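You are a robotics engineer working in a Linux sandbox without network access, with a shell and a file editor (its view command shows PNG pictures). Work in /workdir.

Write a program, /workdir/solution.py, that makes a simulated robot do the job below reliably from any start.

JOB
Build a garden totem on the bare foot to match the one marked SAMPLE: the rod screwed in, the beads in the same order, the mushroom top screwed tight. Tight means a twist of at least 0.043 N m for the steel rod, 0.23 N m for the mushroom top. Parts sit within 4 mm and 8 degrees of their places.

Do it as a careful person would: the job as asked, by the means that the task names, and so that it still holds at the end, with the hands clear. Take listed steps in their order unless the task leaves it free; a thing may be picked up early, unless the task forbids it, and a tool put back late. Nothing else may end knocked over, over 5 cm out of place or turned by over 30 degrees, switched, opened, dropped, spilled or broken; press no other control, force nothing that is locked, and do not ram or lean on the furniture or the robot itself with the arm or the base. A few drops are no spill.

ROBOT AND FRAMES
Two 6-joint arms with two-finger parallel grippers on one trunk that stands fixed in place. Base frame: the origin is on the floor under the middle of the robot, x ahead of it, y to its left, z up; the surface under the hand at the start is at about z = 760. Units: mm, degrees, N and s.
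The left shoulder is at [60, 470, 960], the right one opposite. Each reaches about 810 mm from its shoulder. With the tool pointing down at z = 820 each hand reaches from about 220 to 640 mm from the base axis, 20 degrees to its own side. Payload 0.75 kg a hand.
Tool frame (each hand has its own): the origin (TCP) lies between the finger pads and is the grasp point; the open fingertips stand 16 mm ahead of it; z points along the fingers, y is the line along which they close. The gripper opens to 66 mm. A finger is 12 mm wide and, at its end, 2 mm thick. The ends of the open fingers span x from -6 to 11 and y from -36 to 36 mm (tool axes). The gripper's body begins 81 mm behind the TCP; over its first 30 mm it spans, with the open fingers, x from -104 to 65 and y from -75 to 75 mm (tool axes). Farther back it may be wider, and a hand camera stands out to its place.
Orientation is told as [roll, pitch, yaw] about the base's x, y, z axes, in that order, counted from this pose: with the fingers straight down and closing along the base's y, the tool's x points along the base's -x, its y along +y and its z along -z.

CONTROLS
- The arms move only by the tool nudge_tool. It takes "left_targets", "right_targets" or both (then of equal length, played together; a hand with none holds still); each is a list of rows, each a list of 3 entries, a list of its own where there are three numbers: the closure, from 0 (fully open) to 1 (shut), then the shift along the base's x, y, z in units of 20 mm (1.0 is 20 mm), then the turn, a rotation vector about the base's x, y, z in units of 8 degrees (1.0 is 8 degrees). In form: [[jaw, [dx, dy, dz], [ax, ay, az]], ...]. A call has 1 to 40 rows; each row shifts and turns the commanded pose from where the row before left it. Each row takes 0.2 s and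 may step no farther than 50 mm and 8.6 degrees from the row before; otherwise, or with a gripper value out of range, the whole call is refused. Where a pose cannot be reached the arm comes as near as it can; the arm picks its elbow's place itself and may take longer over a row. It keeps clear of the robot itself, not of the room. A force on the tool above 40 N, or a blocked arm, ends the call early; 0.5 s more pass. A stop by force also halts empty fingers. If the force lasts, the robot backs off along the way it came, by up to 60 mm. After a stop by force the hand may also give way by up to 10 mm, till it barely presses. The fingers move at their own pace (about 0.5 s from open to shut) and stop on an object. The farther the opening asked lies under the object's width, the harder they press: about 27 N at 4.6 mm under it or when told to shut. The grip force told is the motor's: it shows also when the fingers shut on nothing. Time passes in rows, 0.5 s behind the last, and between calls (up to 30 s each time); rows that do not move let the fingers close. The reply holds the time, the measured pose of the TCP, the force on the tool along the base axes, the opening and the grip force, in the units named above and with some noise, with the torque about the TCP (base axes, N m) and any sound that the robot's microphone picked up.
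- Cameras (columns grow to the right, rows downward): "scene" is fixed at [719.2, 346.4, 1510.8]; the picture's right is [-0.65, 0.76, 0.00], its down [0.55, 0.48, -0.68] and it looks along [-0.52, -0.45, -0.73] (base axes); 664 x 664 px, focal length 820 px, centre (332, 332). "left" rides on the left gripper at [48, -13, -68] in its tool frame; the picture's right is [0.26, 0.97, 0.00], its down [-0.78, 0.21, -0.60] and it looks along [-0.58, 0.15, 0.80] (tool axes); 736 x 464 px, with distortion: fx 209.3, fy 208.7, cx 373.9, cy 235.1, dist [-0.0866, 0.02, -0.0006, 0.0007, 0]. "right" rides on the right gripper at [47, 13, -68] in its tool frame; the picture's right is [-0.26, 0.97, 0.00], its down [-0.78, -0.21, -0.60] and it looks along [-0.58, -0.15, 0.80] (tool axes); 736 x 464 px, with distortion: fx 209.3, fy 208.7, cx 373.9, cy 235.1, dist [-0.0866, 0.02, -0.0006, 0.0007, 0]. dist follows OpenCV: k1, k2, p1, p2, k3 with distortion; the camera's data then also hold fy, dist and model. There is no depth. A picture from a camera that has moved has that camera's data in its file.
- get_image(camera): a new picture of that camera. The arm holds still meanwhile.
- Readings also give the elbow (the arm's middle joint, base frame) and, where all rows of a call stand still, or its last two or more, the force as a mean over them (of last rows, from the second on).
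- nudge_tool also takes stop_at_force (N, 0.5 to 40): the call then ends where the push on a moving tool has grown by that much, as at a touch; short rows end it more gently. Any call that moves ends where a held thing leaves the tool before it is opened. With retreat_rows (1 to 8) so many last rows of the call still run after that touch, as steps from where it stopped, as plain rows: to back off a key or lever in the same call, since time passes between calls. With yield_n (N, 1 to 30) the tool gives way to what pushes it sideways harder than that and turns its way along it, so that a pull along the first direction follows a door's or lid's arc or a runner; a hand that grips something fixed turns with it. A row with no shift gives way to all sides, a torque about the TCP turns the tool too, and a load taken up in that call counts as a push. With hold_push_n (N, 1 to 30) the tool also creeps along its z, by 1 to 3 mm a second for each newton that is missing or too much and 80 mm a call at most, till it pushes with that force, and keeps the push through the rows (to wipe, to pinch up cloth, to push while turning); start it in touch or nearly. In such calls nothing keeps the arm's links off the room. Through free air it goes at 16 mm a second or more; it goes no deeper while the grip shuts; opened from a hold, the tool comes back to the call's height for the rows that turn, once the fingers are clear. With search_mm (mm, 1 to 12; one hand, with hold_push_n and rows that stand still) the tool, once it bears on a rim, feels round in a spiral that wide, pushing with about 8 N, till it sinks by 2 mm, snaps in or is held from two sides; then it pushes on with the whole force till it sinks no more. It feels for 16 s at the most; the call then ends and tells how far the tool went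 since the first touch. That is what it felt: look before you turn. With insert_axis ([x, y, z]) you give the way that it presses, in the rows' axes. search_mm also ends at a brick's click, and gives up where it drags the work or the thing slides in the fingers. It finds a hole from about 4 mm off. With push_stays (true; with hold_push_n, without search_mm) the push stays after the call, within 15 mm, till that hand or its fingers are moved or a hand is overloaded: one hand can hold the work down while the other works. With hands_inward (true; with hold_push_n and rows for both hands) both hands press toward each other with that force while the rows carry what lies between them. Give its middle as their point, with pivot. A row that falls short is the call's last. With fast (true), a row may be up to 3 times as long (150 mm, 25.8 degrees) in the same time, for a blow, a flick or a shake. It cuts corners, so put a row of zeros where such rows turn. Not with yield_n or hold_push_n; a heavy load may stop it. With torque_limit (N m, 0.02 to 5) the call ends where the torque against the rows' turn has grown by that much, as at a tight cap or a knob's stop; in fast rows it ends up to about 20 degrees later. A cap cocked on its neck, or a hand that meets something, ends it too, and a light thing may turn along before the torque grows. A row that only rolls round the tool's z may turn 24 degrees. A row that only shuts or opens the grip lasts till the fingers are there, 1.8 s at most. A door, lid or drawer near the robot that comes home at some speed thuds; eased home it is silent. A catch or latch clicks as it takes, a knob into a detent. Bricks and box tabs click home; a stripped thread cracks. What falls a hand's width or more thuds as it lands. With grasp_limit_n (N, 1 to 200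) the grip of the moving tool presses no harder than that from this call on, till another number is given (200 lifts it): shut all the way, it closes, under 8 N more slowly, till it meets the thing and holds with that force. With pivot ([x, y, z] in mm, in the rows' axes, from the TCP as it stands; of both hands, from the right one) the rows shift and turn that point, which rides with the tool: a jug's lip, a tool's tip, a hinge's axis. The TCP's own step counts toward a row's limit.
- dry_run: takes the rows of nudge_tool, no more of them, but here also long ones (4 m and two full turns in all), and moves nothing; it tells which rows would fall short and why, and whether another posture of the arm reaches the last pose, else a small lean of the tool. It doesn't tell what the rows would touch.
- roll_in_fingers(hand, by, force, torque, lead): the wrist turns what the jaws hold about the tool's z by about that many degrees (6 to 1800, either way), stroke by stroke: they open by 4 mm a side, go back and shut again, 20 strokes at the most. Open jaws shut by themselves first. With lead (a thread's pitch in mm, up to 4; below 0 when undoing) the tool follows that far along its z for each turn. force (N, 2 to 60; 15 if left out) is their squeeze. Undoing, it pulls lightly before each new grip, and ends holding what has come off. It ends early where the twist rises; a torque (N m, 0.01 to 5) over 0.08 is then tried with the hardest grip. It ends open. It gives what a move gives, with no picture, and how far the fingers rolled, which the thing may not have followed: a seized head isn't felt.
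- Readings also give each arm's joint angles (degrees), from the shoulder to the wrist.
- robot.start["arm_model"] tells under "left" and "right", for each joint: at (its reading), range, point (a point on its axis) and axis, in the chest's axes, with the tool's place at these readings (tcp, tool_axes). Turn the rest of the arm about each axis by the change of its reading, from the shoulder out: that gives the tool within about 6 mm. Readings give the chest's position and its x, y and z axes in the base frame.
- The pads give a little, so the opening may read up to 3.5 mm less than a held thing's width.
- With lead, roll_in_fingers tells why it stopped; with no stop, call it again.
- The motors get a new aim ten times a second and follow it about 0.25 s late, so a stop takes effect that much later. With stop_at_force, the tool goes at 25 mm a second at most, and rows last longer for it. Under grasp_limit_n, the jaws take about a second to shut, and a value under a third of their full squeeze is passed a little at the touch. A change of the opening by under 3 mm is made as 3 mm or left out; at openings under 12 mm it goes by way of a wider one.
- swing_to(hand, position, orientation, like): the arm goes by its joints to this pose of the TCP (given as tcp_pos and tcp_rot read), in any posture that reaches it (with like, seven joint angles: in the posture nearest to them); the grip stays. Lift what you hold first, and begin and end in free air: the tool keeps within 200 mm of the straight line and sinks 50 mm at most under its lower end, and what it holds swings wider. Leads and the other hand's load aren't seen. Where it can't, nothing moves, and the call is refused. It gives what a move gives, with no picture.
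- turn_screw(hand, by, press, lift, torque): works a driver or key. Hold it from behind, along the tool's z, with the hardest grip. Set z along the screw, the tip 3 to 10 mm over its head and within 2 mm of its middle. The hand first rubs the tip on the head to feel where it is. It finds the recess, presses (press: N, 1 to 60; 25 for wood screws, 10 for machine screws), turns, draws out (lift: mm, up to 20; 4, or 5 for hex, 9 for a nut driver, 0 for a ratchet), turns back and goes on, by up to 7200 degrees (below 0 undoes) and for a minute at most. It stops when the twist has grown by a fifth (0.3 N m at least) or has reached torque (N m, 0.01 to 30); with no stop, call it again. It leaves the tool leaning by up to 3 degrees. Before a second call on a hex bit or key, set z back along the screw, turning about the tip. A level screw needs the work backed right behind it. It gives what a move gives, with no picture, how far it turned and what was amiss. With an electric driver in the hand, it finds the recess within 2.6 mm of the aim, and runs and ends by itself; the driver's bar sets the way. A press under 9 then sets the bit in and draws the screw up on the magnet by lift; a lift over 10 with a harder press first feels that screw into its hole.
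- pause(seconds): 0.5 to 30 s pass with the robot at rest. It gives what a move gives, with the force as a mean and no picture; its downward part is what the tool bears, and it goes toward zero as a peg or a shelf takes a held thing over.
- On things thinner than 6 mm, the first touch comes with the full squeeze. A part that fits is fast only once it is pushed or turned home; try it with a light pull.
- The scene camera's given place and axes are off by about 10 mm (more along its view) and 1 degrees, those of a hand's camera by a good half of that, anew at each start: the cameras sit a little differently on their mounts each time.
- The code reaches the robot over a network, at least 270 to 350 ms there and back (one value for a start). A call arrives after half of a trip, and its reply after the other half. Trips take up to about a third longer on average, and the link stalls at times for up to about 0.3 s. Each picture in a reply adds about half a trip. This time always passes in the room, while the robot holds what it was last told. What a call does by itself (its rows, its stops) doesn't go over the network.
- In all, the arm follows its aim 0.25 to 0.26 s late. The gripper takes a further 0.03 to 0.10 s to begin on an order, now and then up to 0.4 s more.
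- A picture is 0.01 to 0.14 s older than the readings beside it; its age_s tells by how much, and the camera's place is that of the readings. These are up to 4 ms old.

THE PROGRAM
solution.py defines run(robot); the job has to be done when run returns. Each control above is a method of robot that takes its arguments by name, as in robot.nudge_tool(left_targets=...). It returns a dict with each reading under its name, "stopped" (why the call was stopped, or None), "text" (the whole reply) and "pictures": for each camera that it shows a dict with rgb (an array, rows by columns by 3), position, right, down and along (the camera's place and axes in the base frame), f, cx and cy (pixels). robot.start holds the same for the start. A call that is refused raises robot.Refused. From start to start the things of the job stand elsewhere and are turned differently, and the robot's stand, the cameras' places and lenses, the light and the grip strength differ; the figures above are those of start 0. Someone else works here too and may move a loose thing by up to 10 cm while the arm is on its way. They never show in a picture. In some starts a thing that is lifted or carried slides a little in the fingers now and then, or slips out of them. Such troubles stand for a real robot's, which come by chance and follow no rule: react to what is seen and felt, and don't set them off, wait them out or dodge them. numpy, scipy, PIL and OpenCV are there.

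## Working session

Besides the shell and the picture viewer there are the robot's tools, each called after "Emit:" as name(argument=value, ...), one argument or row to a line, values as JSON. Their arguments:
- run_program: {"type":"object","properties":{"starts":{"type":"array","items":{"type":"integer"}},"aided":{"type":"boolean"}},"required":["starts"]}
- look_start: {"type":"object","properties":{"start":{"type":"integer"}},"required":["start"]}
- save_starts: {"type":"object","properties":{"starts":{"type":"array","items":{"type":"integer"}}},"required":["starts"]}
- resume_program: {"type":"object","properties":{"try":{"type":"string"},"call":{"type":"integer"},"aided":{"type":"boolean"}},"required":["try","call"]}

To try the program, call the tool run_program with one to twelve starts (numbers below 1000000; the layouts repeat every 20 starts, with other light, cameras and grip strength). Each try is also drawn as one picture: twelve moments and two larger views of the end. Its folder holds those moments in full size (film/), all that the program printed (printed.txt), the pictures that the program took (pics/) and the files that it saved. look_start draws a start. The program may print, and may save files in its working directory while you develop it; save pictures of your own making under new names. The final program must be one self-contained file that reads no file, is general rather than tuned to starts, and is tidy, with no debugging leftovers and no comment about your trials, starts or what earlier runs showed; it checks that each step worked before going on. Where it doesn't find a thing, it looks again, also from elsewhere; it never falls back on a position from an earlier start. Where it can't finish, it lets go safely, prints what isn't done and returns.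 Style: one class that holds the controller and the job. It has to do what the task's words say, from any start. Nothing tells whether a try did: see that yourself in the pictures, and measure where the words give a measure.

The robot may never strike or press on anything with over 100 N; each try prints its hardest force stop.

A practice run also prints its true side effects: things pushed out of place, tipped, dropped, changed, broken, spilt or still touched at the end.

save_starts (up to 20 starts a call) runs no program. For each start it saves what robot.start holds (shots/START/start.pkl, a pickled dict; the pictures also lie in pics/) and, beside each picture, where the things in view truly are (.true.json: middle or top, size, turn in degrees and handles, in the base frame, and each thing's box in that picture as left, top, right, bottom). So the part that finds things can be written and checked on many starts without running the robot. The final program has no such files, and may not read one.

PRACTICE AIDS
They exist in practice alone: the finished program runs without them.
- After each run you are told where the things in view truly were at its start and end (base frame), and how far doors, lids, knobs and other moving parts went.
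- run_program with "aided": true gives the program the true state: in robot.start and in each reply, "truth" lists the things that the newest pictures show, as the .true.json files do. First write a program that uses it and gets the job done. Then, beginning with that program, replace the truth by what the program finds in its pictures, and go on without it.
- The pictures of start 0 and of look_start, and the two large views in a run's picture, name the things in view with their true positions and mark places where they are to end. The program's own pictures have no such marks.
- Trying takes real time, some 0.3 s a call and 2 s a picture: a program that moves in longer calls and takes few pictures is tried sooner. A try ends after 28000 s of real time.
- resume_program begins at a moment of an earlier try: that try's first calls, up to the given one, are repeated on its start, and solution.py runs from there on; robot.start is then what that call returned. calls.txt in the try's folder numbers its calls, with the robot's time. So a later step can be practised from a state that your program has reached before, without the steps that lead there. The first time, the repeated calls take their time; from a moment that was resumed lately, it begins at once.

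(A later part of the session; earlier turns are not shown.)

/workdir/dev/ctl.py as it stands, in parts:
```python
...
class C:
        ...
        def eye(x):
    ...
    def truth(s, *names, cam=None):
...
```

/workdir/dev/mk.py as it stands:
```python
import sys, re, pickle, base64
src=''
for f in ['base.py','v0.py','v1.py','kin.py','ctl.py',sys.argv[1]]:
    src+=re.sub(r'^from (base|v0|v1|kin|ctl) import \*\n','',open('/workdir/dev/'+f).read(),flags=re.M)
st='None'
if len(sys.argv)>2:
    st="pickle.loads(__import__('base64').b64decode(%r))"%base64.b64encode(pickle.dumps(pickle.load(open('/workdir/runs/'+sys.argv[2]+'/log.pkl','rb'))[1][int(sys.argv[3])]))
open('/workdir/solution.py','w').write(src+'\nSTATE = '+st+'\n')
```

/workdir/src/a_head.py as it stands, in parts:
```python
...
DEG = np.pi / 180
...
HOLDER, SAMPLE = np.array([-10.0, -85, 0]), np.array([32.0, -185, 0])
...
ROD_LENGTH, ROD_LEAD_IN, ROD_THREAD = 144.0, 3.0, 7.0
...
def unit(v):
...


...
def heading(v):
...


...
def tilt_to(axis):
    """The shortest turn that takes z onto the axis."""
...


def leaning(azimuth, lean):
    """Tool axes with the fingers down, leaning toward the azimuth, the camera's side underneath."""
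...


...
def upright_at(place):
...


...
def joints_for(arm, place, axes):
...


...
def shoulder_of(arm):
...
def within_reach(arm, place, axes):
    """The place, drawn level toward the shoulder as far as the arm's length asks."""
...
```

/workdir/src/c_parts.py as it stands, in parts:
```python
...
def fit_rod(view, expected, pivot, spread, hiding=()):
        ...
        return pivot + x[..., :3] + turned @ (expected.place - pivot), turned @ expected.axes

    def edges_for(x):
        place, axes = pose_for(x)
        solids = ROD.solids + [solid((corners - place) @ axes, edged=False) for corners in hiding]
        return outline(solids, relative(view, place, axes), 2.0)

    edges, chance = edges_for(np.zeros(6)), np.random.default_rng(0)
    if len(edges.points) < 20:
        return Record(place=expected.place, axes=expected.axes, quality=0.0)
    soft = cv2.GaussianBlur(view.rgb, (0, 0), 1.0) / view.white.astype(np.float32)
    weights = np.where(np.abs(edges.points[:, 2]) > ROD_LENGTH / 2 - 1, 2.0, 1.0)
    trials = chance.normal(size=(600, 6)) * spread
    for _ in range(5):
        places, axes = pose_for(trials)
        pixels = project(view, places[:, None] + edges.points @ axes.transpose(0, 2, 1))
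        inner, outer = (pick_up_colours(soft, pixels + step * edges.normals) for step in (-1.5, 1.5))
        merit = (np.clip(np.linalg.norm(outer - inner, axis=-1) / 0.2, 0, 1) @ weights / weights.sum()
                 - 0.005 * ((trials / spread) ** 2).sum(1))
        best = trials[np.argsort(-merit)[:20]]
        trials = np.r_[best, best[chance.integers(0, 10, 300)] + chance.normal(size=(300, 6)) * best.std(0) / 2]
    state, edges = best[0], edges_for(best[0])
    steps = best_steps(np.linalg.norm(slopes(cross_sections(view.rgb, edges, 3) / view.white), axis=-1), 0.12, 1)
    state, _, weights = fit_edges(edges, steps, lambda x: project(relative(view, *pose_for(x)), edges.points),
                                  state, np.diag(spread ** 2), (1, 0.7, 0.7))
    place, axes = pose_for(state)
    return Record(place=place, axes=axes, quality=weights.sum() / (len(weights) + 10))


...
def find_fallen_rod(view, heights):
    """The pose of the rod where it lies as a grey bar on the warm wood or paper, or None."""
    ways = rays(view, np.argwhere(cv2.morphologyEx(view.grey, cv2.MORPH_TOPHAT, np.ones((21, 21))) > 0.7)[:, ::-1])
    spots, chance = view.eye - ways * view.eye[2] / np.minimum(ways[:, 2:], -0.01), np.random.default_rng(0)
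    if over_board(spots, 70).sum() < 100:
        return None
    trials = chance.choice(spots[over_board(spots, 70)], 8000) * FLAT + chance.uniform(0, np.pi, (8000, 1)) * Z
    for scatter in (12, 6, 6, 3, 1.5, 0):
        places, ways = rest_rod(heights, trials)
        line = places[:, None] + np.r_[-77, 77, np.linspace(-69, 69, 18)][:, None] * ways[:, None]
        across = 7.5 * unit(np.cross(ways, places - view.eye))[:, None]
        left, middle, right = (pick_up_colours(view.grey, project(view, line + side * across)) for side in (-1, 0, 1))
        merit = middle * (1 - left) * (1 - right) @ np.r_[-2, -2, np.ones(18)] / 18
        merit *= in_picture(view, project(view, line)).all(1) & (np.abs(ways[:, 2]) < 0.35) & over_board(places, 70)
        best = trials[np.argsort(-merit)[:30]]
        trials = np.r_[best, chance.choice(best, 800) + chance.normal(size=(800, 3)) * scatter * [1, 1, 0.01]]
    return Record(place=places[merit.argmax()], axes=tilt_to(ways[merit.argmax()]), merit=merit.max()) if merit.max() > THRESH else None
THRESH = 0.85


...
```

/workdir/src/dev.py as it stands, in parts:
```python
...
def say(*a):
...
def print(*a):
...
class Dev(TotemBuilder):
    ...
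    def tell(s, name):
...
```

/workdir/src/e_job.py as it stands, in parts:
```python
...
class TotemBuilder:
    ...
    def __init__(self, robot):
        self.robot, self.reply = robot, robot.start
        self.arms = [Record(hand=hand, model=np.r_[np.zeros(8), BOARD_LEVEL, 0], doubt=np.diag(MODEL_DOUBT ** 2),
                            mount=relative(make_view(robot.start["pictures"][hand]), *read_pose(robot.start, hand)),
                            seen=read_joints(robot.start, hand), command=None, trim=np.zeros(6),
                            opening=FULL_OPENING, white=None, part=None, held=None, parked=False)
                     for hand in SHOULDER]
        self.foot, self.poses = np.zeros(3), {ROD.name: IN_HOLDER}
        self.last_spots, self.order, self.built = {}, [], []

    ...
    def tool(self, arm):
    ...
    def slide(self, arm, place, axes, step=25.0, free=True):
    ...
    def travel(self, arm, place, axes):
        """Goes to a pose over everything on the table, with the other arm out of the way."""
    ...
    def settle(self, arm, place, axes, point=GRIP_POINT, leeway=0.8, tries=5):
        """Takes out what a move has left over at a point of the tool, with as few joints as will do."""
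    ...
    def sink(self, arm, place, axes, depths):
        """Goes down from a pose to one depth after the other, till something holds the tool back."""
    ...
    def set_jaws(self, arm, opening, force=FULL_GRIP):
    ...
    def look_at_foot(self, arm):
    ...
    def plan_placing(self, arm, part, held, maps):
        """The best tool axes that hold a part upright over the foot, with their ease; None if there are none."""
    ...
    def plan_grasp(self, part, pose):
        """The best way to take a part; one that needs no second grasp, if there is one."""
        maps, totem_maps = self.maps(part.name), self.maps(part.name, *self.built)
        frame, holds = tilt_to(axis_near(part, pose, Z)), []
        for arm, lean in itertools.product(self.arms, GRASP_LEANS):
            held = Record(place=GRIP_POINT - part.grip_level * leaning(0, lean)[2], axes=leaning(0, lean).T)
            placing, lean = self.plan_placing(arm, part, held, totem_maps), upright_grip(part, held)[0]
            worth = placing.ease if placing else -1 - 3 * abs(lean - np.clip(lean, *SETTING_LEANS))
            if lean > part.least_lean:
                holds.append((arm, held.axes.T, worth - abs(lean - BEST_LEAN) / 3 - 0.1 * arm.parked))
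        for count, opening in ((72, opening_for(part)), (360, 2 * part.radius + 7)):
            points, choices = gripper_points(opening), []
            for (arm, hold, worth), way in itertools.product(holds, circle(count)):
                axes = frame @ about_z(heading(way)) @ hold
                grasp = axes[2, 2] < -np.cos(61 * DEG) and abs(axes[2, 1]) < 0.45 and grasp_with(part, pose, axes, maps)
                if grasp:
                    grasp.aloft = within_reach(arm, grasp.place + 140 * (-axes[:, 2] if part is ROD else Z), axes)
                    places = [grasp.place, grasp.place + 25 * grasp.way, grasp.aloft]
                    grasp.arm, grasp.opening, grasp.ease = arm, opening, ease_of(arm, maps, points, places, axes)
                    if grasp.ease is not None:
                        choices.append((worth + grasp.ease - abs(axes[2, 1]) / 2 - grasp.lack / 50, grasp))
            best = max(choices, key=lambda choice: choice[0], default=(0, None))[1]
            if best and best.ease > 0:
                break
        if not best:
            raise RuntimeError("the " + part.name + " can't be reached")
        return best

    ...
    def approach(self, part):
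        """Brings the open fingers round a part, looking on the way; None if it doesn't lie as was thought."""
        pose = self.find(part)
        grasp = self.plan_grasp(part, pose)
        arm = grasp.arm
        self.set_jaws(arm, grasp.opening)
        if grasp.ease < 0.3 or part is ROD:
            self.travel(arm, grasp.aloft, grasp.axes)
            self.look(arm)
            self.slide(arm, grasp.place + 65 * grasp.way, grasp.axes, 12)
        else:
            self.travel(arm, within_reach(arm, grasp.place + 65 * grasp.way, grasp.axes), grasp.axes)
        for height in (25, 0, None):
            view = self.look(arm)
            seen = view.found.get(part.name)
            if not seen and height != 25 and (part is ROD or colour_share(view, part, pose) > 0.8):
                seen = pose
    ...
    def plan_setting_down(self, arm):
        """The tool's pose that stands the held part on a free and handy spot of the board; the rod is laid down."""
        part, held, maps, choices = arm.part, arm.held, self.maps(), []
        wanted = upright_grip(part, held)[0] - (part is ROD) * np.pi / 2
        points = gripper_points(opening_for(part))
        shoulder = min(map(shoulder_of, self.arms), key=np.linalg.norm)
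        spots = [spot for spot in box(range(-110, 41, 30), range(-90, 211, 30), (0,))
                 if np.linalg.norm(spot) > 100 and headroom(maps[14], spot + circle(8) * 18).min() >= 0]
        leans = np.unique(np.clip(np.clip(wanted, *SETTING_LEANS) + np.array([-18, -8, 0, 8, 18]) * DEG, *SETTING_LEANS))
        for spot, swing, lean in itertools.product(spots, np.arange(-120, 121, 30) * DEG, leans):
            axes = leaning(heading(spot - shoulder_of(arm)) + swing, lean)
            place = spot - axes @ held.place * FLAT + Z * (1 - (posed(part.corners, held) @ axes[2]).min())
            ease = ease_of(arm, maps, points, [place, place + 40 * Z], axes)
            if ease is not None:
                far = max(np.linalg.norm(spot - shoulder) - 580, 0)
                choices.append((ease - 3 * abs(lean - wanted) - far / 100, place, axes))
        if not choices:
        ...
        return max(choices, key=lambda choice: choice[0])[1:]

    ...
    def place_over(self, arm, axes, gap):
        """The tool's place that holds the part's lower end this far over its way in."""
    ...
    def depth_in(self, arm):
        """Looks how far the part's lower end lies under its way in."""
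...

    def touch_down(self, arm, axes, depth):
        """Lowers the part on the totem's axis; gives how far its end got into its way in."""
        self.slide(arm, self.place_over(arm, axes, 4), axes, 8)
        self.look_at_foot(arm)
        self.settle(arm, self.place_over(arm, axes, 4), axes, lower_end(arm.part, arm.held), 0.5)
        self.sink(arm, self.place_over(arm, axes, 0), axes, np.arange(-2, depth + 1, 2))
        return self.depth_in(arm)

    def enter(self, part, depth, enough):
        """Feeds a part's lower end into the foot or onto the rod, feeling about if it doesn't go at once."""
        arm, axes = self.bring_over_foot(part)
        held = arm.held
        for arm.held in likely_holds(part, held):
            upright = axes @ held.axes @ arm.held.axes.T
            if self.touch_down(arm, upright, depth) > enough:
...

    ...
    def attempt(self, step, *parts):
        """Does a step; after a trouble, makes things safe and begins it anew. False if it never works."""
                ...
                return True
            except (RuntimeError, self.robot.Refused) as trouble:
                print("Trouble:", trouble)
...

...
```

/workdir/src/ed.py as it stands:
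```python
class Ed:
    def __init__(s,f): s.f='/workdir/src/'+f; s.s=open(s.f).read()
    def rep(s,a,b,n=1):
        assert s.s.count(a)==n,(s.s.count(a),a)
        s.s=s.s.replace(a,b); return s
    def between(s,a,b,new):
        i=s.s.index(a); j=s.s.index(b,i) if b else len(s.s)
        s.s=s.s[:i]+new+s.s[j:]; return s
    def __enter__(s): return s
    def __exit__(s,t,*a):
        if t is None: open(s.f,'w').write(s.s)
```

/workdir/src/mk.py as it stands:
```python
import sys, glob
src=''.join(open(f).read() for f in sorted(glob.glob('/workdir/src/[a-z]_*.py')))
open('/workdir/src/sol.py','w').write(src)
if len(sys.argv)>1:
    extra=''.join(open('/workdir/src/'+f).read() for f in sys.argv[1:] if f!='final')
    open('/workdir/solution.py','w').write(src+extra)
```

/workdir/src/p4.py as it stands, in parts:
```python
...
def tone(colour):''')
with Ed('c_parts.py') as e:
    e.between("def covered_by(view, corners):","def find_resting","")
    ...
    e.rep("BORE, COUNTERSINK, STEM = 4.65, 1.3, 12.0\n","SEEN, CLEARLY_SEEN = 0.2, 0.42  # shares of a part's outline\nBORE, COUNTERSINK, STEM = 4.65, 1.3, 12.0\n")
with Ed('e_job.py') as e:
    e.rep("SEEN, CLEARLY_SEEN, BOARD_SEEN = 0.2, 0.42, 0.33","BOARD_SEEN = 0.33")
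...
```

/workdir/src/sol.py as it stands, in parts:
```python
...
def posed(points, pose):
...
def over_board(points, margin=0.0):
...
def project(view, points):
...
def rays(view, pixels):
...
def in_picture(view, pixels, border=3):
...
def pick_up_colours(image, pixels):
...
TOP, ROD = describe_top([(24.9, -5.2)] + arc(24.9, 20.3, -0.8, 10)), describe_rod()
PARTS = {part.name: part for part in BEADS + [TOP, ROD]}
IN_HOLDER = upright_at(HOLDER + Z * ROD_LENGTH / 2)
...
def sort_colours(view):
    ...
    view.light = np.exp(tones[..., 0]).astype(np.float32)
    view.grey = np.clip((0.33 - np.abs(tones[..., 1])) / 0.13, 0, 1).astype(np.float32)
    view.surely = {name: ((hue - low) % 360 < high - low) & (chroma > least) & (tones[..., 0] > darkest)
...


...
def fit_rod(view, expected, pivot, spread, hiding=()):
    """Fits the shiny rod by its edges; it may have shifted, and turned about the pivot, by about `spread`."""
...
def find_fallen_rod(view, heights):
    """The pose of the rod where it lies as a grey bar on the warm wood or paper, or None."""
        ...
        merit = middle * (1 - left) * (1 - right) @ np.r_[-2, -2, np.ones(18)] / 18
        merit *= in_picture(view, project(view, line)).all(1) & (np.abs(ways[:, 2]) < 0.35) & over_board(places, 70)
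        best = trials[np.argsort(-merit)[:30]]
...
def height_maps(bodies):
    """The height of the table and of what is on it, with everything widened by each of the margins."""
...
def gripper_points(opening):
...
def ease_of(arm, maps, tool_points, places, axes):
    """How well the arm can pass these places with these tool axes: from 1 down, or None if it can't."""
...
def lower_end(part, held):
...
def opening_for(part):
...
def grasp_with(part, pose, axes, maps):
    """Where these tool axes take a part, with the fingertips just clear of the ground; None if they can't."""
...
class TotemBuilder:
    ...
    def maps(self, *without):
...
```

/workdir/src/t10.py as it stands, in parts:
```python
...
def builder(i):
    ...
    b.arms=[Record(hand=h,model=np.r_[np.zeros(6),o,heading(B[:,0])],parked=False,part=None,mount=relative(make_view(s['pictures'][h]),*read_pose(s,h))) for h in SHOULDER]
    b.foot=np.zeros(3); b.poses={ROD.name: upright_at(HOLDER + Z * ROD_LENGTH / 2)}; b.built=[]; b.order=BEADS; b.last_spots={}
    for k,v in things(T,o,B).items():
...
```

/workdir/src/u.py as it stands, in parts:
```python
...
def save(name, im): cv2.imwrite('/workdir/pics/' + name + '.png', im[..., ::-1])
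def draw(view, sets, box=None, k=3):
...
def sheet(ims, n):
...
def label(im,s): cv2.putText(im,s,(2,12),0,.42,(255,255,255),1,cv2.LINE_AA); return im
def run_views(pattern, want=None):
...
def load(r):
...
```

```bash
cd /workdir/src; python3 - <<'E'
from ed import *
with Ed('c_parts.py') as e:
    e.rep("view.grey = np.clip((0.33 - np.abs(tones[..., 1])) / 0.13, 0, 1).astype(np.float32)","view.grey = np.clip((0.33 - np.abs(tones[..., 1])) / 0.13, 0, 1).astype(np.float32) * (view.light > 0.35)")
    e.rep("& (np.abs(ways[:, 2]) < 0.35) & over_board(places, 70)","& (line[..., 2] < 50).all(1) & over_board(places, 70)")
E
python3 mk.py; cat > t43.py <<'E'
from u import *
import sol,sys
sol.THRESH=0.7
def heights_of(r):
    return height_maps([posed(PARTS[n].bulk, Record(**p)) for n,p in r.poses.items() if n!=ROD.name])[0]
def test(r):
    v=load(r); g=find_fallen_rod(v,heights_of(r))
    if g:
        f=fit_rod(v,g,g.place,np.array([2,2,.5,.01,.01,.02]),v.carried); g.q=f.quality
        g.im=label(cv2.resize(draw(v,[project(v,posed(np.linspace(-72,72,7)[:,None]*Z,g))],tuple(np.r_[project(v,g.place)-100,project(v,g.place)+100].astype(int)),1),(250,250)),r.tag+' %.2f %.2f'%(g.merit,g.q))
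    return g
R=run_views('0[23][04]*', lambda r: 'steel rod' in r.truth and r.truth['steel rod']['tilt']>30 and r.truth['steel rod']['age']==0 and not r.part and r.quality>.3)
good=[];ims=[]
for r in R:
    if '024' in r.tag and r.n>(212 if '/17' in r.tag else 160): continue
    g=test(r); T=r.truth['steel rod']
    if g and np.linalg.norm(g.place-T['p'])<40: good.append('%.2f+%.2f e%d'%(g.merit,g.q,np.linalg.norm(g.place-T['p'])))
    elif g: ims.append(g.im)
print(*good,sep='; ')
R=run_views('0[23][590]*', lambda r: 'steel rod' in r.truth and r.truth['steel rod']['tilt']<30 and r.quality>.3 and r.eye[2]>150 and len(r.built)<2)[::2]
for r in R:
    g=test(r)
    if g and g.merit>.78: ims.append(g.im)
print(len(ims)); save('lying',sheet(ims[:18],6))
E
python3 t43.py
```

```text
0.95+0.42 e2; 1.00+0.28 e4; 0.80+0.32 e3; 0.94+0.51 e2; 0.98+0.35 e3; 0.84+0.40 e2; 0.79+0.33 e3; 0.99+0.60 e1; 1.00+0.52 e1; 1.00+0.57 e0; 0.82+0.33 e18; 1.00+0.36 e2; 1.00+0.24 e1; 1.00+0.33 e2; 0.95+0.48 e4; 0.89+0.65 e13; 0.89+0.58 e3; 0.91+0.35 e7; 0.90+0.52 e8; 0.94+0.34 e9; 1.00+0.59 e0; 1.00+0.62 e1; 1.00+0.49 e3; 0.83+0.33 e27; 1.00+0.36 e3; 0.98+0.72 e1; 1.00+0.55 e3; 0.94+0.33 e4; 0.89+0.32 e2; 0.94+0.47 e4; 0.92+0.47 e5; 0.92+0.49 e4; 1.00+0.58 e3; 1.00+0.53 e2; 1.00+0.41 e1; 1.00+0.41 e2; 1.00+0.53 e1; 0.83+0.41 e20; 0.71+0.54 e1; 1.00+0.51 e10; 0.85+0.61 e0; 0.95+0.40 e1Traceback (most recent call last):
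  File "/workdir/src/t43.py", line 22, in <module>
    g=test(r)
  File "/workdir/src/t43.py", line 9, in test
    f=fit_rod(v,g,g.place,np.array([2,2,.5,.01,.01,.02]),v.carried); g.q=f.quality
  File "/workdir/src/sol.py", line 832, in fit_rod
    steps = best_steps(np.linalg.norm(slopes(cross_sections(view.rgb, edges, 3) / view.white), axis=-1), 0.12, 1)
                                             ~~~~~~~~~~~~~~^^^^^^^^^^^^^^^^^^^^
  File "/workdir/src/sol.py", line 360, in cross_sections
    return sum(pick_up_colours(image, line + k * along) for k in (-1, 0, 1)) / 3
           ~~~^^^^^^^^^^^^^^^^^^^^^^^^^^^^^^^^^^^^^^^^^^^^^^^^^^^^^^^^^^^^^^
  File "/workdir/src/sol.py", line 360, in <genexpr>
    return sum(pick_up_colours(image, line + k * along) for k in (-1, 0, 1)) / 3
               ~~~~~~~~~~~~~~~^^^^^^^^^^^^^^^^^^^^^^^^^
  File "/workdir/src/sol.py", line 264, in pick_up_colours
    flat = pixels.reshape(len(pixels), -1, 2).astype(np.float32)
           ~~~~~~~~~~~~~~^^^^^^^^^^^^^^^^^^^^
ValueError: cannot reshape array of size 0 into shape (0,newaxis,2)
```

View /workdir/pics/lying.png

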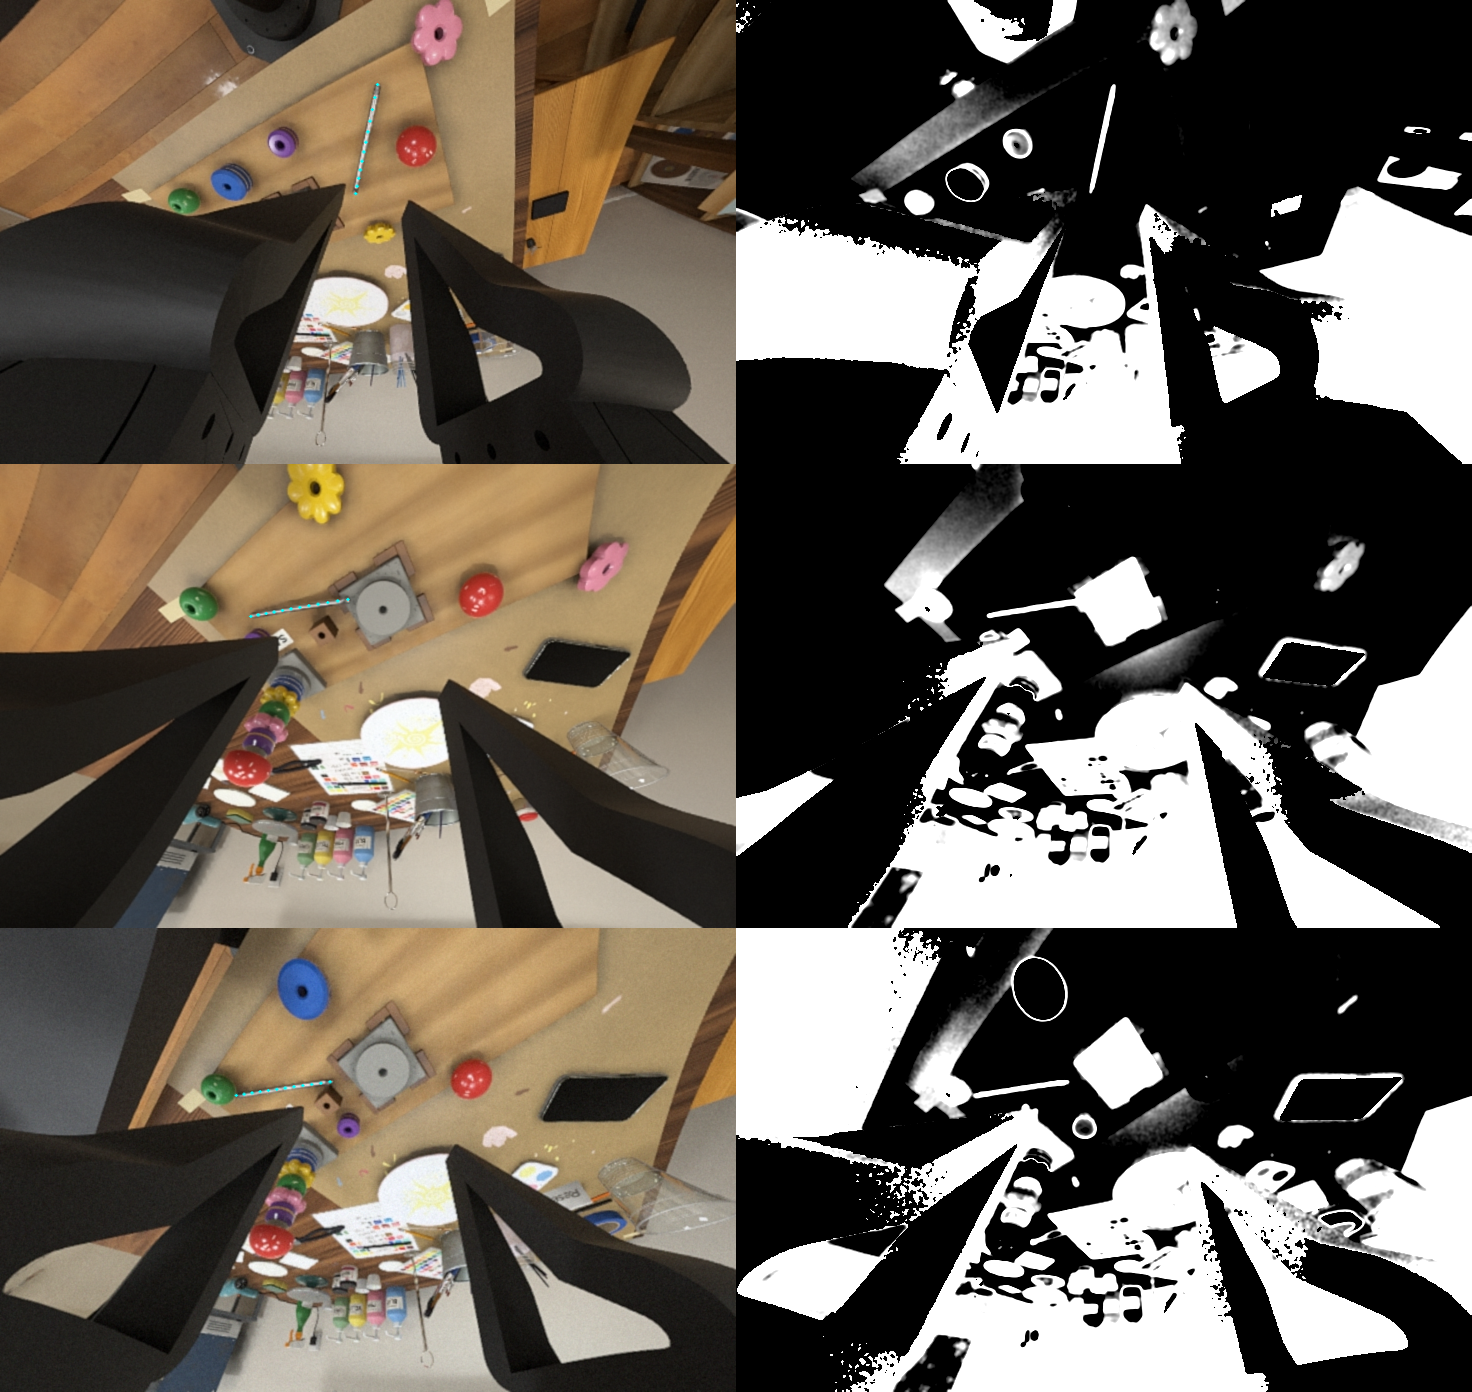

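```bash
cd /workdir/src; python3 - <<'E'
from ed import *
with Ed('c_parts.py') as e:
    e.rep("view.grey = np.clip((0.33 - np.abs(tones[..., 1])) / 0.13, 0, 1).astype(np.float32) * (view.light > 0.35)",
          "view.warm = np.clip((tones[..., 1] - 0.2) / 0.13, 0, 1).astype(np.float32) * (view.light > 0.45)")
    e.rep("""    ways = rays(view, np.argwhere(cv2.morphologyEx(view.grey, cv2.MORPH_TOPHAT, np.ones((21, 21))) > 0.7)[:, ::-1])""",
          """    ways = rays(view, np.argwhere(cv2.morphologyEx(view.warm, cv2.MORPH_BLACKHAT, np.ones((21, 21))) > 0.7)[:, ::-1])""")
    e.rep("pick_up_colours(view.grey, project(view, line","pick_up_colours(view.warm, project(view, line")
    e.rep("merit = middle * (1 - left) * (1 - right) @","merit = left * (1 - middle) * right @")
    e.rep("""    state, edges = best[0], edges_for(best[0])
""","""    state, edges = best[0], edges_for(best[0])
    if len(edges.points) < 20:
        return unseen
""")
    e.rep("""    if len(edges.points) < 20:
        return Record(place=expected.place, axes=expected.axes, quality=0.0)
    soft""","""    unseen = Record(place=expected.place, axes=expected.axes, quality=0.0)
    if len(edges.points) < 20:
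        return unseen
    soft""")
with Ed('e_job.py') as e:
    e.rep("except (RuntimeError, self.robot.Refused) as trouble:","except Exception as trouble:")
with Ed('t43.py') as e:
    e.rep("print(len(ims)); save","print(len(ims)); ims and save")
    e.rep("g.merit>.78","g.merit>.7")
E
python3 mk.py; python3 t43.py
```

```text
0.87+0.43 e10; 0.91+0.26 e11; 0.72+0.33 e11; 0.86+0.48 e12; 0.89+0.49 e11; 0.74+0.36 e11; 0.73+0.34 e3; 0.99+0.62 e0; 1.00+0.50 e1; 1.00+0.58 e1; 0.81+0.32 e19; 0.72+0.48 e38; 1.00+0.35 e2; 1.00+0.23 e1; 1.00+0.33 e2; 0.93+0.58 e3; 0.88+0.70 e4; 0.80+0.59 e20; 0.92+0.33 e0; 0.91+0.56 e0; 0.94+0.34 e9; 1.00+0.57 e1; 1.00+0.58 e1; 1.00+0.49 e3; 0.83+0.34 e27; 1.00+0.37 e1; 0.97+0.73 e1; 1.00+0.58 e1; 0.94+0.34 e4; 0.89+0.31 e1; 0.94+0.47 e3; 0.83+0.45 e9; 0.91+0.50 e5; 0.94+0.58 e1; 0.96+0.46 e1; 0.95+0.41 e1; 0.90+0.76 e1; 1.00+0.54 e0; 0.78+0.29 e23; 0.98+0.49 e1; 0.76+0.62 e12; 0.91+0.40 e29
36
```

View /workdir/pics/lying.png

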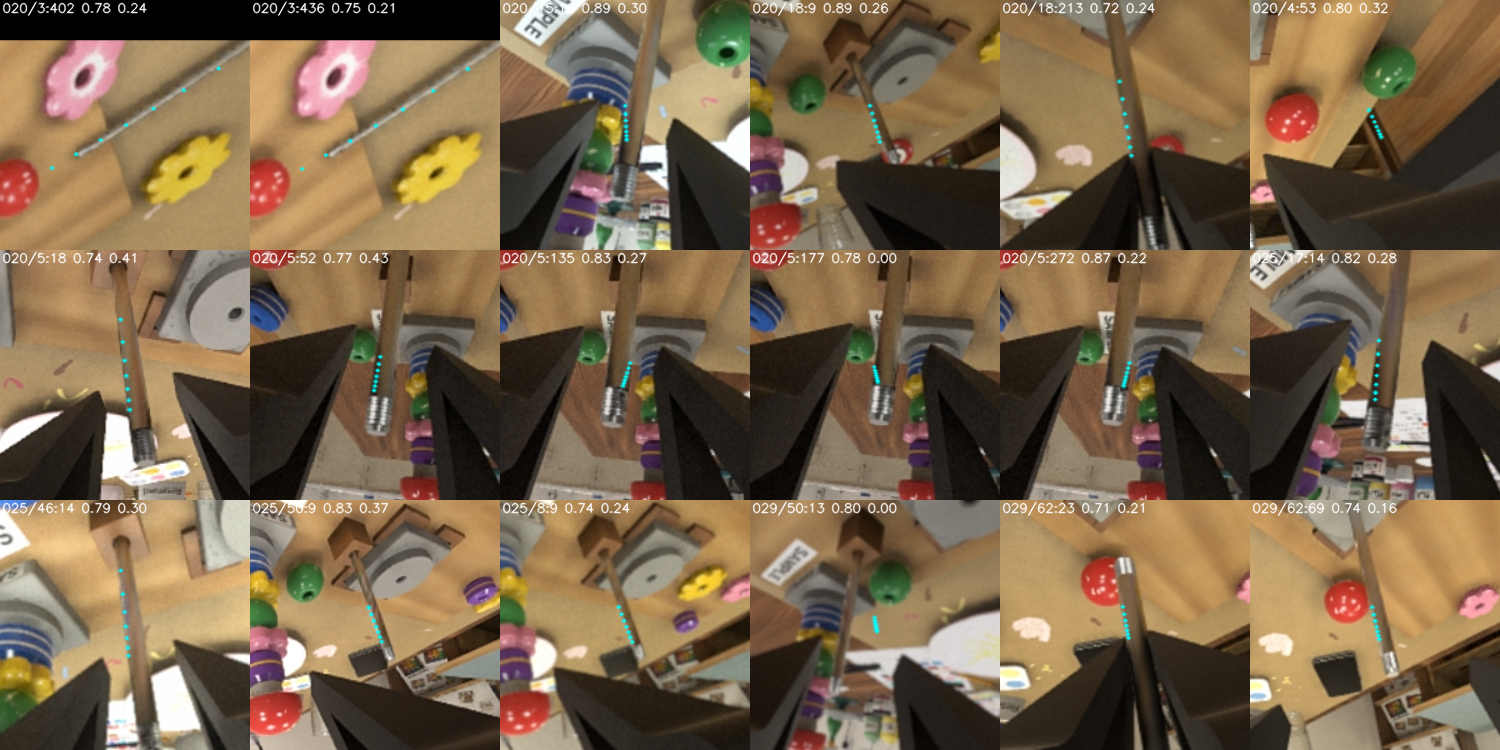

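```bash
cd /workdir/src; python3 - <<'E'
from ed import *
with Ed('c_parts.py') as e:
    e.rep("view.warm = np.clip((tones[..., 1] - 0.2) / 0.13, 0, 1).astype(np.float32) * (view.light > 0.45)",
          "view.grey = np.clip((0.33 - np.abs(tones[..., 1])) / 0.13, 0, 1).astype(np.float32)")
    e.rep("view.warm, cv2.MORPH_BLACKHAT","view.grey, cv2.MORPH_TOPHAT")
    e.rep("pick_up_colours(view.warm, project(view, line","pick_up_colours(view.grey, project(view, line")
    e.rep("merit = left * (1 - middle) * right @","merit = (1 - left) * middle * (1 - right) @")
    e.rep("""        merit *= in_picture(view, project(view, line)).all(1) & (line[..., 2] < 50).all(1) & over_board(places, 70)
""","""        merit *= (in_picture(view, project(view, line)) & (line[..., 2] < 50) & (unit(view.eye - line) @ Z > 0.55)).all(1)
""")
E
python3 mk.py; python3 t43.py
```

```text
0.95+0.41 e3; 1.00+0.28 e4; 0.80+0.32 e2; 0.95+0.51 e2; 0.98+0.38 e2; 0.84+0.40 e2; 0.79+0.39 e3; 0.99+0.54 e1; 1.00+0.52 e2; 1.00+0.59 e1; 0.81+0.30 e19; 0.72+0.45 e38; 1.00+0.36 e2; 1.00+0.32 e2; 1.00+0.33 e2; 0.95+0.41 e4; 0.89+0.65 e13; 0.84+0.61 e4; 0.91+0.35 e7; 0.90+0.53 e9; 0.94+0.49 e9; 1.00+0.58 e1; 1.00+0.58 e1; 1.00+0.48 e3; 0.82+0.34 e27; 1.00+0.37 e1; 0.98+0.71 e1; 1.00+0.57 e3; 0.94+0.34 e4; 0.89+0.30 e2; 0.94+0.47 e4; 0.92+0.48 e5; 0.92+0.50 e4; 1.00+0.37 e3; 1.00+0.50 e1; 1.00+0.41 e2; 1.00+0.38 e1; 1.00+0.49 e1; 0.84+0.42 e19; 1.00+0.49 e1; 0.83+0.61 e0; 0.87+0.40 e31
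7
```

View /workdir/pics/lying.png

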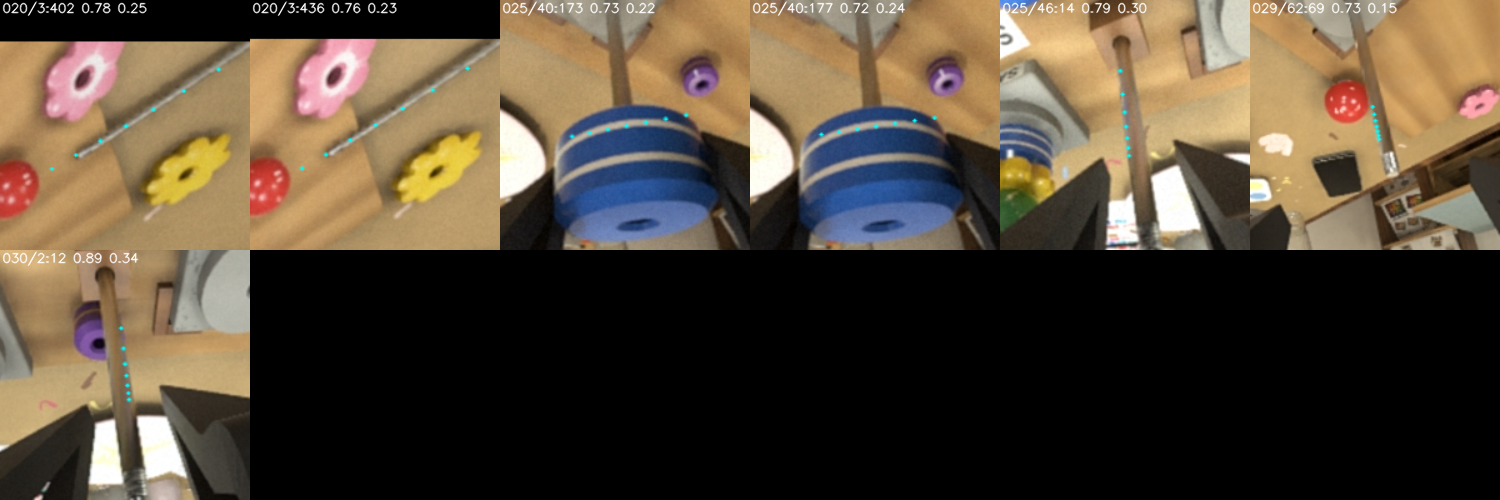

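```bash
cd /workdir/src; python3 - <<'E'
from ed import *
with Ed('c_parts.py') as e:
    e.rep("""axes=tilt_to(ways[merit.argmax()]), merit=merit.max()) if merit.max() > THRESH else None
THRESH = 0.85
""","""axes=tilt_to(ways[merit.argmax()])) if merit.max() > 0.8 else None
""")
with Ed('e_job.py') as e:
    e.rep("""        arm = grasp.arm
        self.set_jaws(arm, 0)
""","""        arm = grasp.arm
        if part is ROD and grasp.lack:  # a lying rod is so thin that the fingertips have to reach the ground
            self.sink(arm, grasp.place, grasp.axes, (1.5, 3))
        self.set_jaws(arm, 0)
""")
    e.rep("""        points = gripper_points(opening_for(part))
        shoulder = min(""","""        core = posed(np.linspace(-0.4, 0.4, 12)[:, None] * Z * part.height, held)
        points = gripper_points(opening_for(part))
        shoulder = min(""")
    e.rep("""            axes = leaning(heading(spot - shoulder_of(arm)) + swing, lean)
""","""            azimuth = heading(spot - shoulder_of(arm)) + swing
            axes = leaning(azimuth, lean)
""")
    e.rep("""            ease = ease_of(arm, maps, points, [place, place + 40 * Z], axes)
            if ease is not None:
                far""","""            ease = ease_of(arm, maps, np.r_[points, core], [place, place + 40 * Z], axes)
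            regrasp = part is not ROD or ease_of(arm, maps, points, [place + 3 * Z], leaning(azimuth, -45 * DEG))
            if ease is not None and regrasp:
                far""")
    e.between("    def touch_down(","    def enter(",'''    def touch_down(self, arm, axes, depth):
        """Lowers the part on the totem's axis; gives how far its end got into its way in."""
        end = lower_end(arm.part, arm.held)
        self.slide(arm, self.place_over(arm, axes, 4), axes, 8)
        self.look_at_foot(arm)
        self.settle(arm, self.place_over(arm, axes, 4), axes, end, 0.5)
        self.sink(arm, self.place_over(arm, axes, 0), axes, np.arange(-2, depth + 1, 2))
        reached = self.depth_in(arm)
        if arm.part is ROD and 0.3 < reached < 2:  # caught on the hole's chamfer
            self.settle(arm, self.place_over(arm, axes, -ROD_LEAD_IN), axes, end, 0.5, 3)
            reached = self.depth_in(arm)
        return reached

''')
E
python3 mk.py; python3 t41.py
```

```text
0 [-116.   25.] h165 THE STEEL ROD CAN'T BE REACHED 0s
1 [-76.  53.] h38 e-0.2 lack 8.9 L60 down | [-80. 150.] h146 e0.9 lack 8.3 L60 down | [-80. 150.] h146 e0.9 lack 8.3 L60 down 2s
2 [-90. -61.] h57 e0.6 lack 8.8 L75 down | [-110.  180.] h-42 e1.0 lack 7.9 L47 OK 1s
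3 [-119.  -94.] h75 THE STEEL ROD CAN'T BE REACHED 0s
4 [-63. -79.] h103 THE STEEL ROD CAN'T BE REACHED 0s
5 [-84. 117.] h136 e0.5 lack 8.7 L74 down | [-80. 150.] h136 e1.0 lack 8.3 L75 down | [-80. 150.] h136 e1.0 lack 8.3 L75 down 2s
6 [-31. 112.] h51 e-1.1 lack 8.7 L90 down | [-80.  90.] h56 e0.5 lack 9.0 L47 OK 1s
7 [ 60. -94.] h152 THE STEEL ROD CAN'T BE REACHED 0s
8 [ -17. -124.] h171 e0.4 lack 8.2 L90 down | [-80. -90.] h-100 e0.2 lack 7.4 L47 OK 1s
9 [50. 66.] h176 e0.1 lack 8.4 L47 OK 0s
10 [-68. 105.] h173 e0.6 lack 7.1 L40 OK 0s
11 [-81. -77.] h97 e-0.4 lack 7.7 L45 OK 0s
12 [-103. -109.] h178 e0.7 lack 7.0 L40 OK 0s
13 [11. 82.] h8 e-0.0 lack 8.9 L60 down | [-110.  210.] h-51 e0.6 lack 8.7 L45 OK 1s
14 [-73. -56.] h95 e0.1 lack 8.6 L45 OK 0s
15 [-92. -90.] h75 e0.6 lack 8.2 L75 down | [-50. 180.] h-37 e0.9 lack 8.4 L59 down | [-110.  210.] h-39 e1.0 lack 7.9 L59 down 2s
16 [-90.  96.] h28 e0.7 lack 8.3 L60 down | [-110.  150.] h142 e1.0 lack 8.6 L74 down | [-110.  150.] h142 e1.0 lack 8.6 L74 down 2s
17 [-20.  99.] h0 e0.6 lack 7.1 L45 OK 0s
18 [  9. 110.] h137 e0.5 lack 8.4 L59 down | [-110.   60.] h29 e0.7 lack 7.4 L47 OK 1s
19 [-116.  -86.] h140 e0.4 lack 8.6 L40 OK 0s
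```

```bash
cd /workdir/src; cat > t44.py <<'E'
from t10 import *
for i,c,h in ((5,(-80,150),136),(16,(-110,150),142),(0,(-116,25),165),(3,(-119,-94),75),(4,(-63,-79),103)):
    b=builder(i); w=np.r_[np.cos(h*DEG),np.sin(h*DEG),0]; pose=Record(place=np.r_[c,4.],axes=tilt_to(w)); maps=b.maps(ROD.name)
    print(i, {k:v.place[:2].round().tolist() for k,v in b.poses.items()})
    for arm in b.arms:
        for az in (h,h+180):
            for lean in (-43,0):
                A=leaning(az*DEG,lean*DEG); g=grasp_with(ROD,pose,A,maps)
                if not g: print(arm.hand,az,lean,'no room for tips'); continue
                pts=gripper_points(28); aloft=within_reach(arm,g.place-140*A[:,2],A)
                print(arm.hand,az,lean,'lack %.1f'%g.lack,[ease_of(arm,maps,pts,[p],A) for p in (g.place,g.place+25*g.way,aloft)],(joints_for(arm,g.place,A)/DEG).round())
E
python3 t44.py | cut -c1-200 | sed 's/np.float64//g; s/\(\.[0-9][0-9]\)[0-9]*/\1/g'
```

```text
5 {'steel rod': [-10.0, -85.0], 'blue bead': [-161.0, -138.0], 'yellow bead': [74.0, 191.0], 'green bead': [-55.0, -188.0], 'pink bead': [-58.0, 248.0], 'purple bead': [-129.0, 105.0], 'mushroom top':
left 136 -43 lack 7.1 [None, None, None] [ -44.   29.  122. -179.   14.   -1.]
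left 136 0 lack 7.5 [None, None, None] [ -44.   39.   85.    0.   56. -180.]
left 316 -43 lack 7.1 [(-2.25), (0.79), None] [-44.  66.  43.   0. 114.   0.]
left 316 0 lack 7.5 [(0.99), (0.99), (0.99)] [-44.  32.  98.   0.  50.   0.]
right 136 -43 lack 7.1 [None, None, (0.50)] [ 70.  81.  11. -40. 105. -70.]
right 136 0 lack 7.5 [None, None, (0.61)] [ 60.  76.  11.   0.  92. -76.]
right 316 -43 lack 7.1 [None, None, (0.45)] [52. 81. 11. 43. 84. 93.]
right 316 0 lack 7.5 [None, None, (0.56)] [ 63.  76.  11.   0.  92. 107.]
16 {'steel rod': [-10.0, -85.0], 'blue bead': [-133.0, -261.0], 'yellow bead': [66.0, -82.0], 'green bead': [-124.0, -93.0], 'pink bead': [-93.0, 25.0], 'purple bead': [-172.0, 35.0], 'mushroom top': 
left 142 -43 lack 7.1 [None, None, None] [ -37.   27.  126. -177.   16.   -2.]
left 142 0 lack 7.5 [None, None, None] [ -37.   36.   90.    0.   54. -179.]
left 322 -43 lack 7.1 [(0.71), (0.91), None] [-37.  61.  53.   0. 109.   1.]
left 322 0 lack 7.5 [(0.99), (0.99), (0.99)] [-37.  30. 102.   0.  48.   1.]
right 142 -43 lack 7.1 [None, None, (0.49)] [ 71.  81.  11. -41. 101. -75.]
right 142 0 lack 7.5 [None, None, (0.60)] [ 60.  77.  11.   0.  92. -82.]
right 322 -43 lack 7.1 [None, None, (0.45)] [53. 81. 11. 43. 88. 89.]
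right 322 0 lack 7.5 [None, None, (0.57)] [ 64.  77.  11.   0.  92. 102.]
0 {'steel rod': [-10.0, -85.0], 'blue bead': [-120.0, -6.0], 'yellow bead': [-119.0, -103.0], 'green bead': [59.0, -96.0], 'pink bead': [-121.0, 281.0], 'purple bead': [25.0, 116.0], 'mushroom top': [
left 165 -43 no room for tips
left 165 0 no room for tips
left 345 -43 lack 7.1 [None, None, None] [-55.  81.  11. -30. 119. -48.]
left 345 0 lack 7.5 [None, (-0.02), (0.91)] [-65.  49.  65.   0.  66. -50.]
right 165 -43 no room for tips
right 165 0 no room for tips
right 345 -43 lack 7.1 [None, (-0.18), (0.51)] [49. 58. 60. 38. 86. 53.]
right 345 0 lack 7.5 [None, (-0.06), (0.86)] [63. 42. 78.  0. 59. 78.]
3 {'steel rod': [-10.0, -85.0], 'blue bead': [-160.0, -86.0], 'yellow bead': [72.0, 274.0], 'green bead': [35.0, -105.0], 'pink bead': [-76.0, 223.0], 'purple bead': [-45.0, 82.0], 'mushroom top': [-4
left 75 -43 lack 7.1 [None, (-0.33), (0.66)] [-55.  46.  84. -62.  36. -82.]
left 75 0 lack 7.5 [None, (-0.33), (0.50)] [ -66.   62.   40.    0.   78. -141.]
left 255 -43 lack 7.1 [None, None, None] [-71.  81.  11.  27. 122.  41.]
left 255 0 lack 7.5 [None, (0.41), (0.92)] [-63.  52.  59.   0.  69.  42.]
right 75 -43 lack 7.1 [None, None, None] [ 63.  81.  11. -11. 129. -16.]
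right 75 0 lack 7.5 [None, (0.00), (0.97)] [ 59.  37.  89.   0.  54. -16.]
right 255 -43 lack 7.1 [None, None, (0.36)] [ 55.  33. 114. 119.  15.  45.]
right 255 0 lack 7.5 [None, (-0.04), (0.47)] [ 61.  44.  75.   0.  61. 166.]
4 {'steel rod': [-10.0, -85.0], 'blue bead': [-95.0, -115.0], 'yellow bead': [72.0, 184.0], 'green bead': [-158.0, 58.0], 'pink bead': [-91.0, 275.0], 'purple bead': [-101.0, -44.0], 'mushroom top': [
left 103 -43 no room for tips
left 103 0 no room for tips
left 283 -43 no room for tips
left 283 0 no room for tips
right 103 -43 no room for tips
right 103 0 no room for tips
right 283 -43 no room for tips
right 283 0 no room for tips
```

```bash
cd /workdir/src; python3 - <<'E'
from ed import *
with Ed('e_job.py') as e:
    e.rep("(-axes[:, 2] if part is ROD else Z)","(-axes[:, 2] if pose is IN_HOLDER else Z)")
    e.rep("if grasp.ease < 0.3 or part is ROD:","if grasp.ease < 0.3 or pose is IN_HOLDER:")
with Ed('t10.py') as e:
    e.rep("upright_at(HOLDER + Z * ROD_LENGTH / 2)","IN_HOLDER")
E
python3 mk.py; python3 t41.py
cat > p5.py <<'E'

# experiment: let the rod fall, then recover
_pick = Dev.pick_up
CHANCE = None
def pick_up(s, part):
    global CHANCE
    if part is not ROD or CHANCE is not None: return _pick(s, part)
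    CHANCE = np.random.default_rng(int(abs(s.robot.start["left_tcp_pos"][0] * 1000 + s.robot.start["right_tcp_pos"][2] * 10)))
    kind = CHANCE.integers(0, 3)
    arm = _pick(s, part)
    if kind:
        plan = s.plan_placing(arm, part, arm.held, s.maps())
        s.travel(arm, (s.place_over(arm, plan.axes, 90) + s.tool(arm).place * 0.6) / 1.6 if kind == 1 else s.place_over(arm, plan.axes, 90) + [-6, 3, 0], plan.axes)
    say("DROP kind", kind)
    s.set_jaws(arm, 14)
    raise RuntimeError("test drop")
Dev.pick_up = pick_up
def build(s):
    s.attempt(s.find_board)
    if s.attempt(s.add, ROD): s.attempt(s.tighten_rod)
    s.attempt(s.withdraw)
    say("END", s.tell(ROD.name))
Dev.build = build
E
python3 mk.py dev.py p5.py
```

```text
0 [-116.   25.] h165 THE STEEL ROD CAN'T BE REACHED 0s
1 [-76.  53.] h38 e-0.2 lack 8.9 L60 down | [-80. 150.] h146 e0.6 lack 7.9 L45 OK 1s
2 [-90. -61.] h57 e0.6 lack 8.8 L75 down | [-110.  180.] h-42 e1.0 lack 7.9 L47 OK 1s
3 [-119.  -94.] h75 THE STEEL ROD CAN'T BE REACHED 0s
4 [-63. -79.] h103 THE STEEL ROD CAN'T BE REACHED 0s
5 [-84. 117.] h136 e0.2 lack 8.2 L60 down | [-110.  180.] h136 e1.0 lack 8.2 L60 down | [-110.  180.] h136 e1.0 lack 8.2 L60 down 2s
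6 [-31. 112.] h51 e-1.1 lack 8.7 L90 down | [-80.  90.] h56 e0.5 lack 9.0 L47 OK 1s
7 [ 60. -94.] h152 THE STEEL ROD CAN'T BE REACHED 0s
8 [ -17. -124.] h171 e0.4 lack 8.2 L90 down | [-80. -90.] h-100 e0.2 lack 8.3 L47 OK 1s
9 [50. 66.] h176 e0.1 lack 8.4 L47 OK 0s
10 [-68. 105.] h173 e0.5 lack 7.1 L40 OK 0s
11 [-81. -77.] h97 e0.1 lack 7.1 L45 OK 0s
12 [-103. -109.] h178 e0.6 lack 7.0 L40 OK 0s
13 [11. 82.] h8 e-0.0 lack 8.9 L60 down | [-110.  210.] h-51 e0.5 lack 8.7 L45 OK 1s
14 [-73. -56.] h95 e0.1 lack 8.6 L45 OK 0s
15 [-92. -90.] h75 e0.8 lack 8.2 L75 down | [-110.   30.] h-54 e0.7 lack 7.8 L59 down | [-110.  210.] h-39 e1.0 lack 7.9 L59 down 2s
16 [-90.  96.] h28 e0.7 lack 8.3 L60 down | [-110.  150.] h142 e1.0 lack 8.4 L60 down | [-110.  150.] h142 e1.0 lack 8.4 L60 down 2s
17 [-20.  99.] h0 e0.5 lack 7.1 L45 OK 0s
18 [  9. 110.] h137 e0.3 lack 8.7 L74 down | [-110.   60.] h-150 e0.7 lack 7.3 L45 OK 1s
19 [-116.  -86.] h140 e0.3 lack 8.6 L40 OK 0s
```

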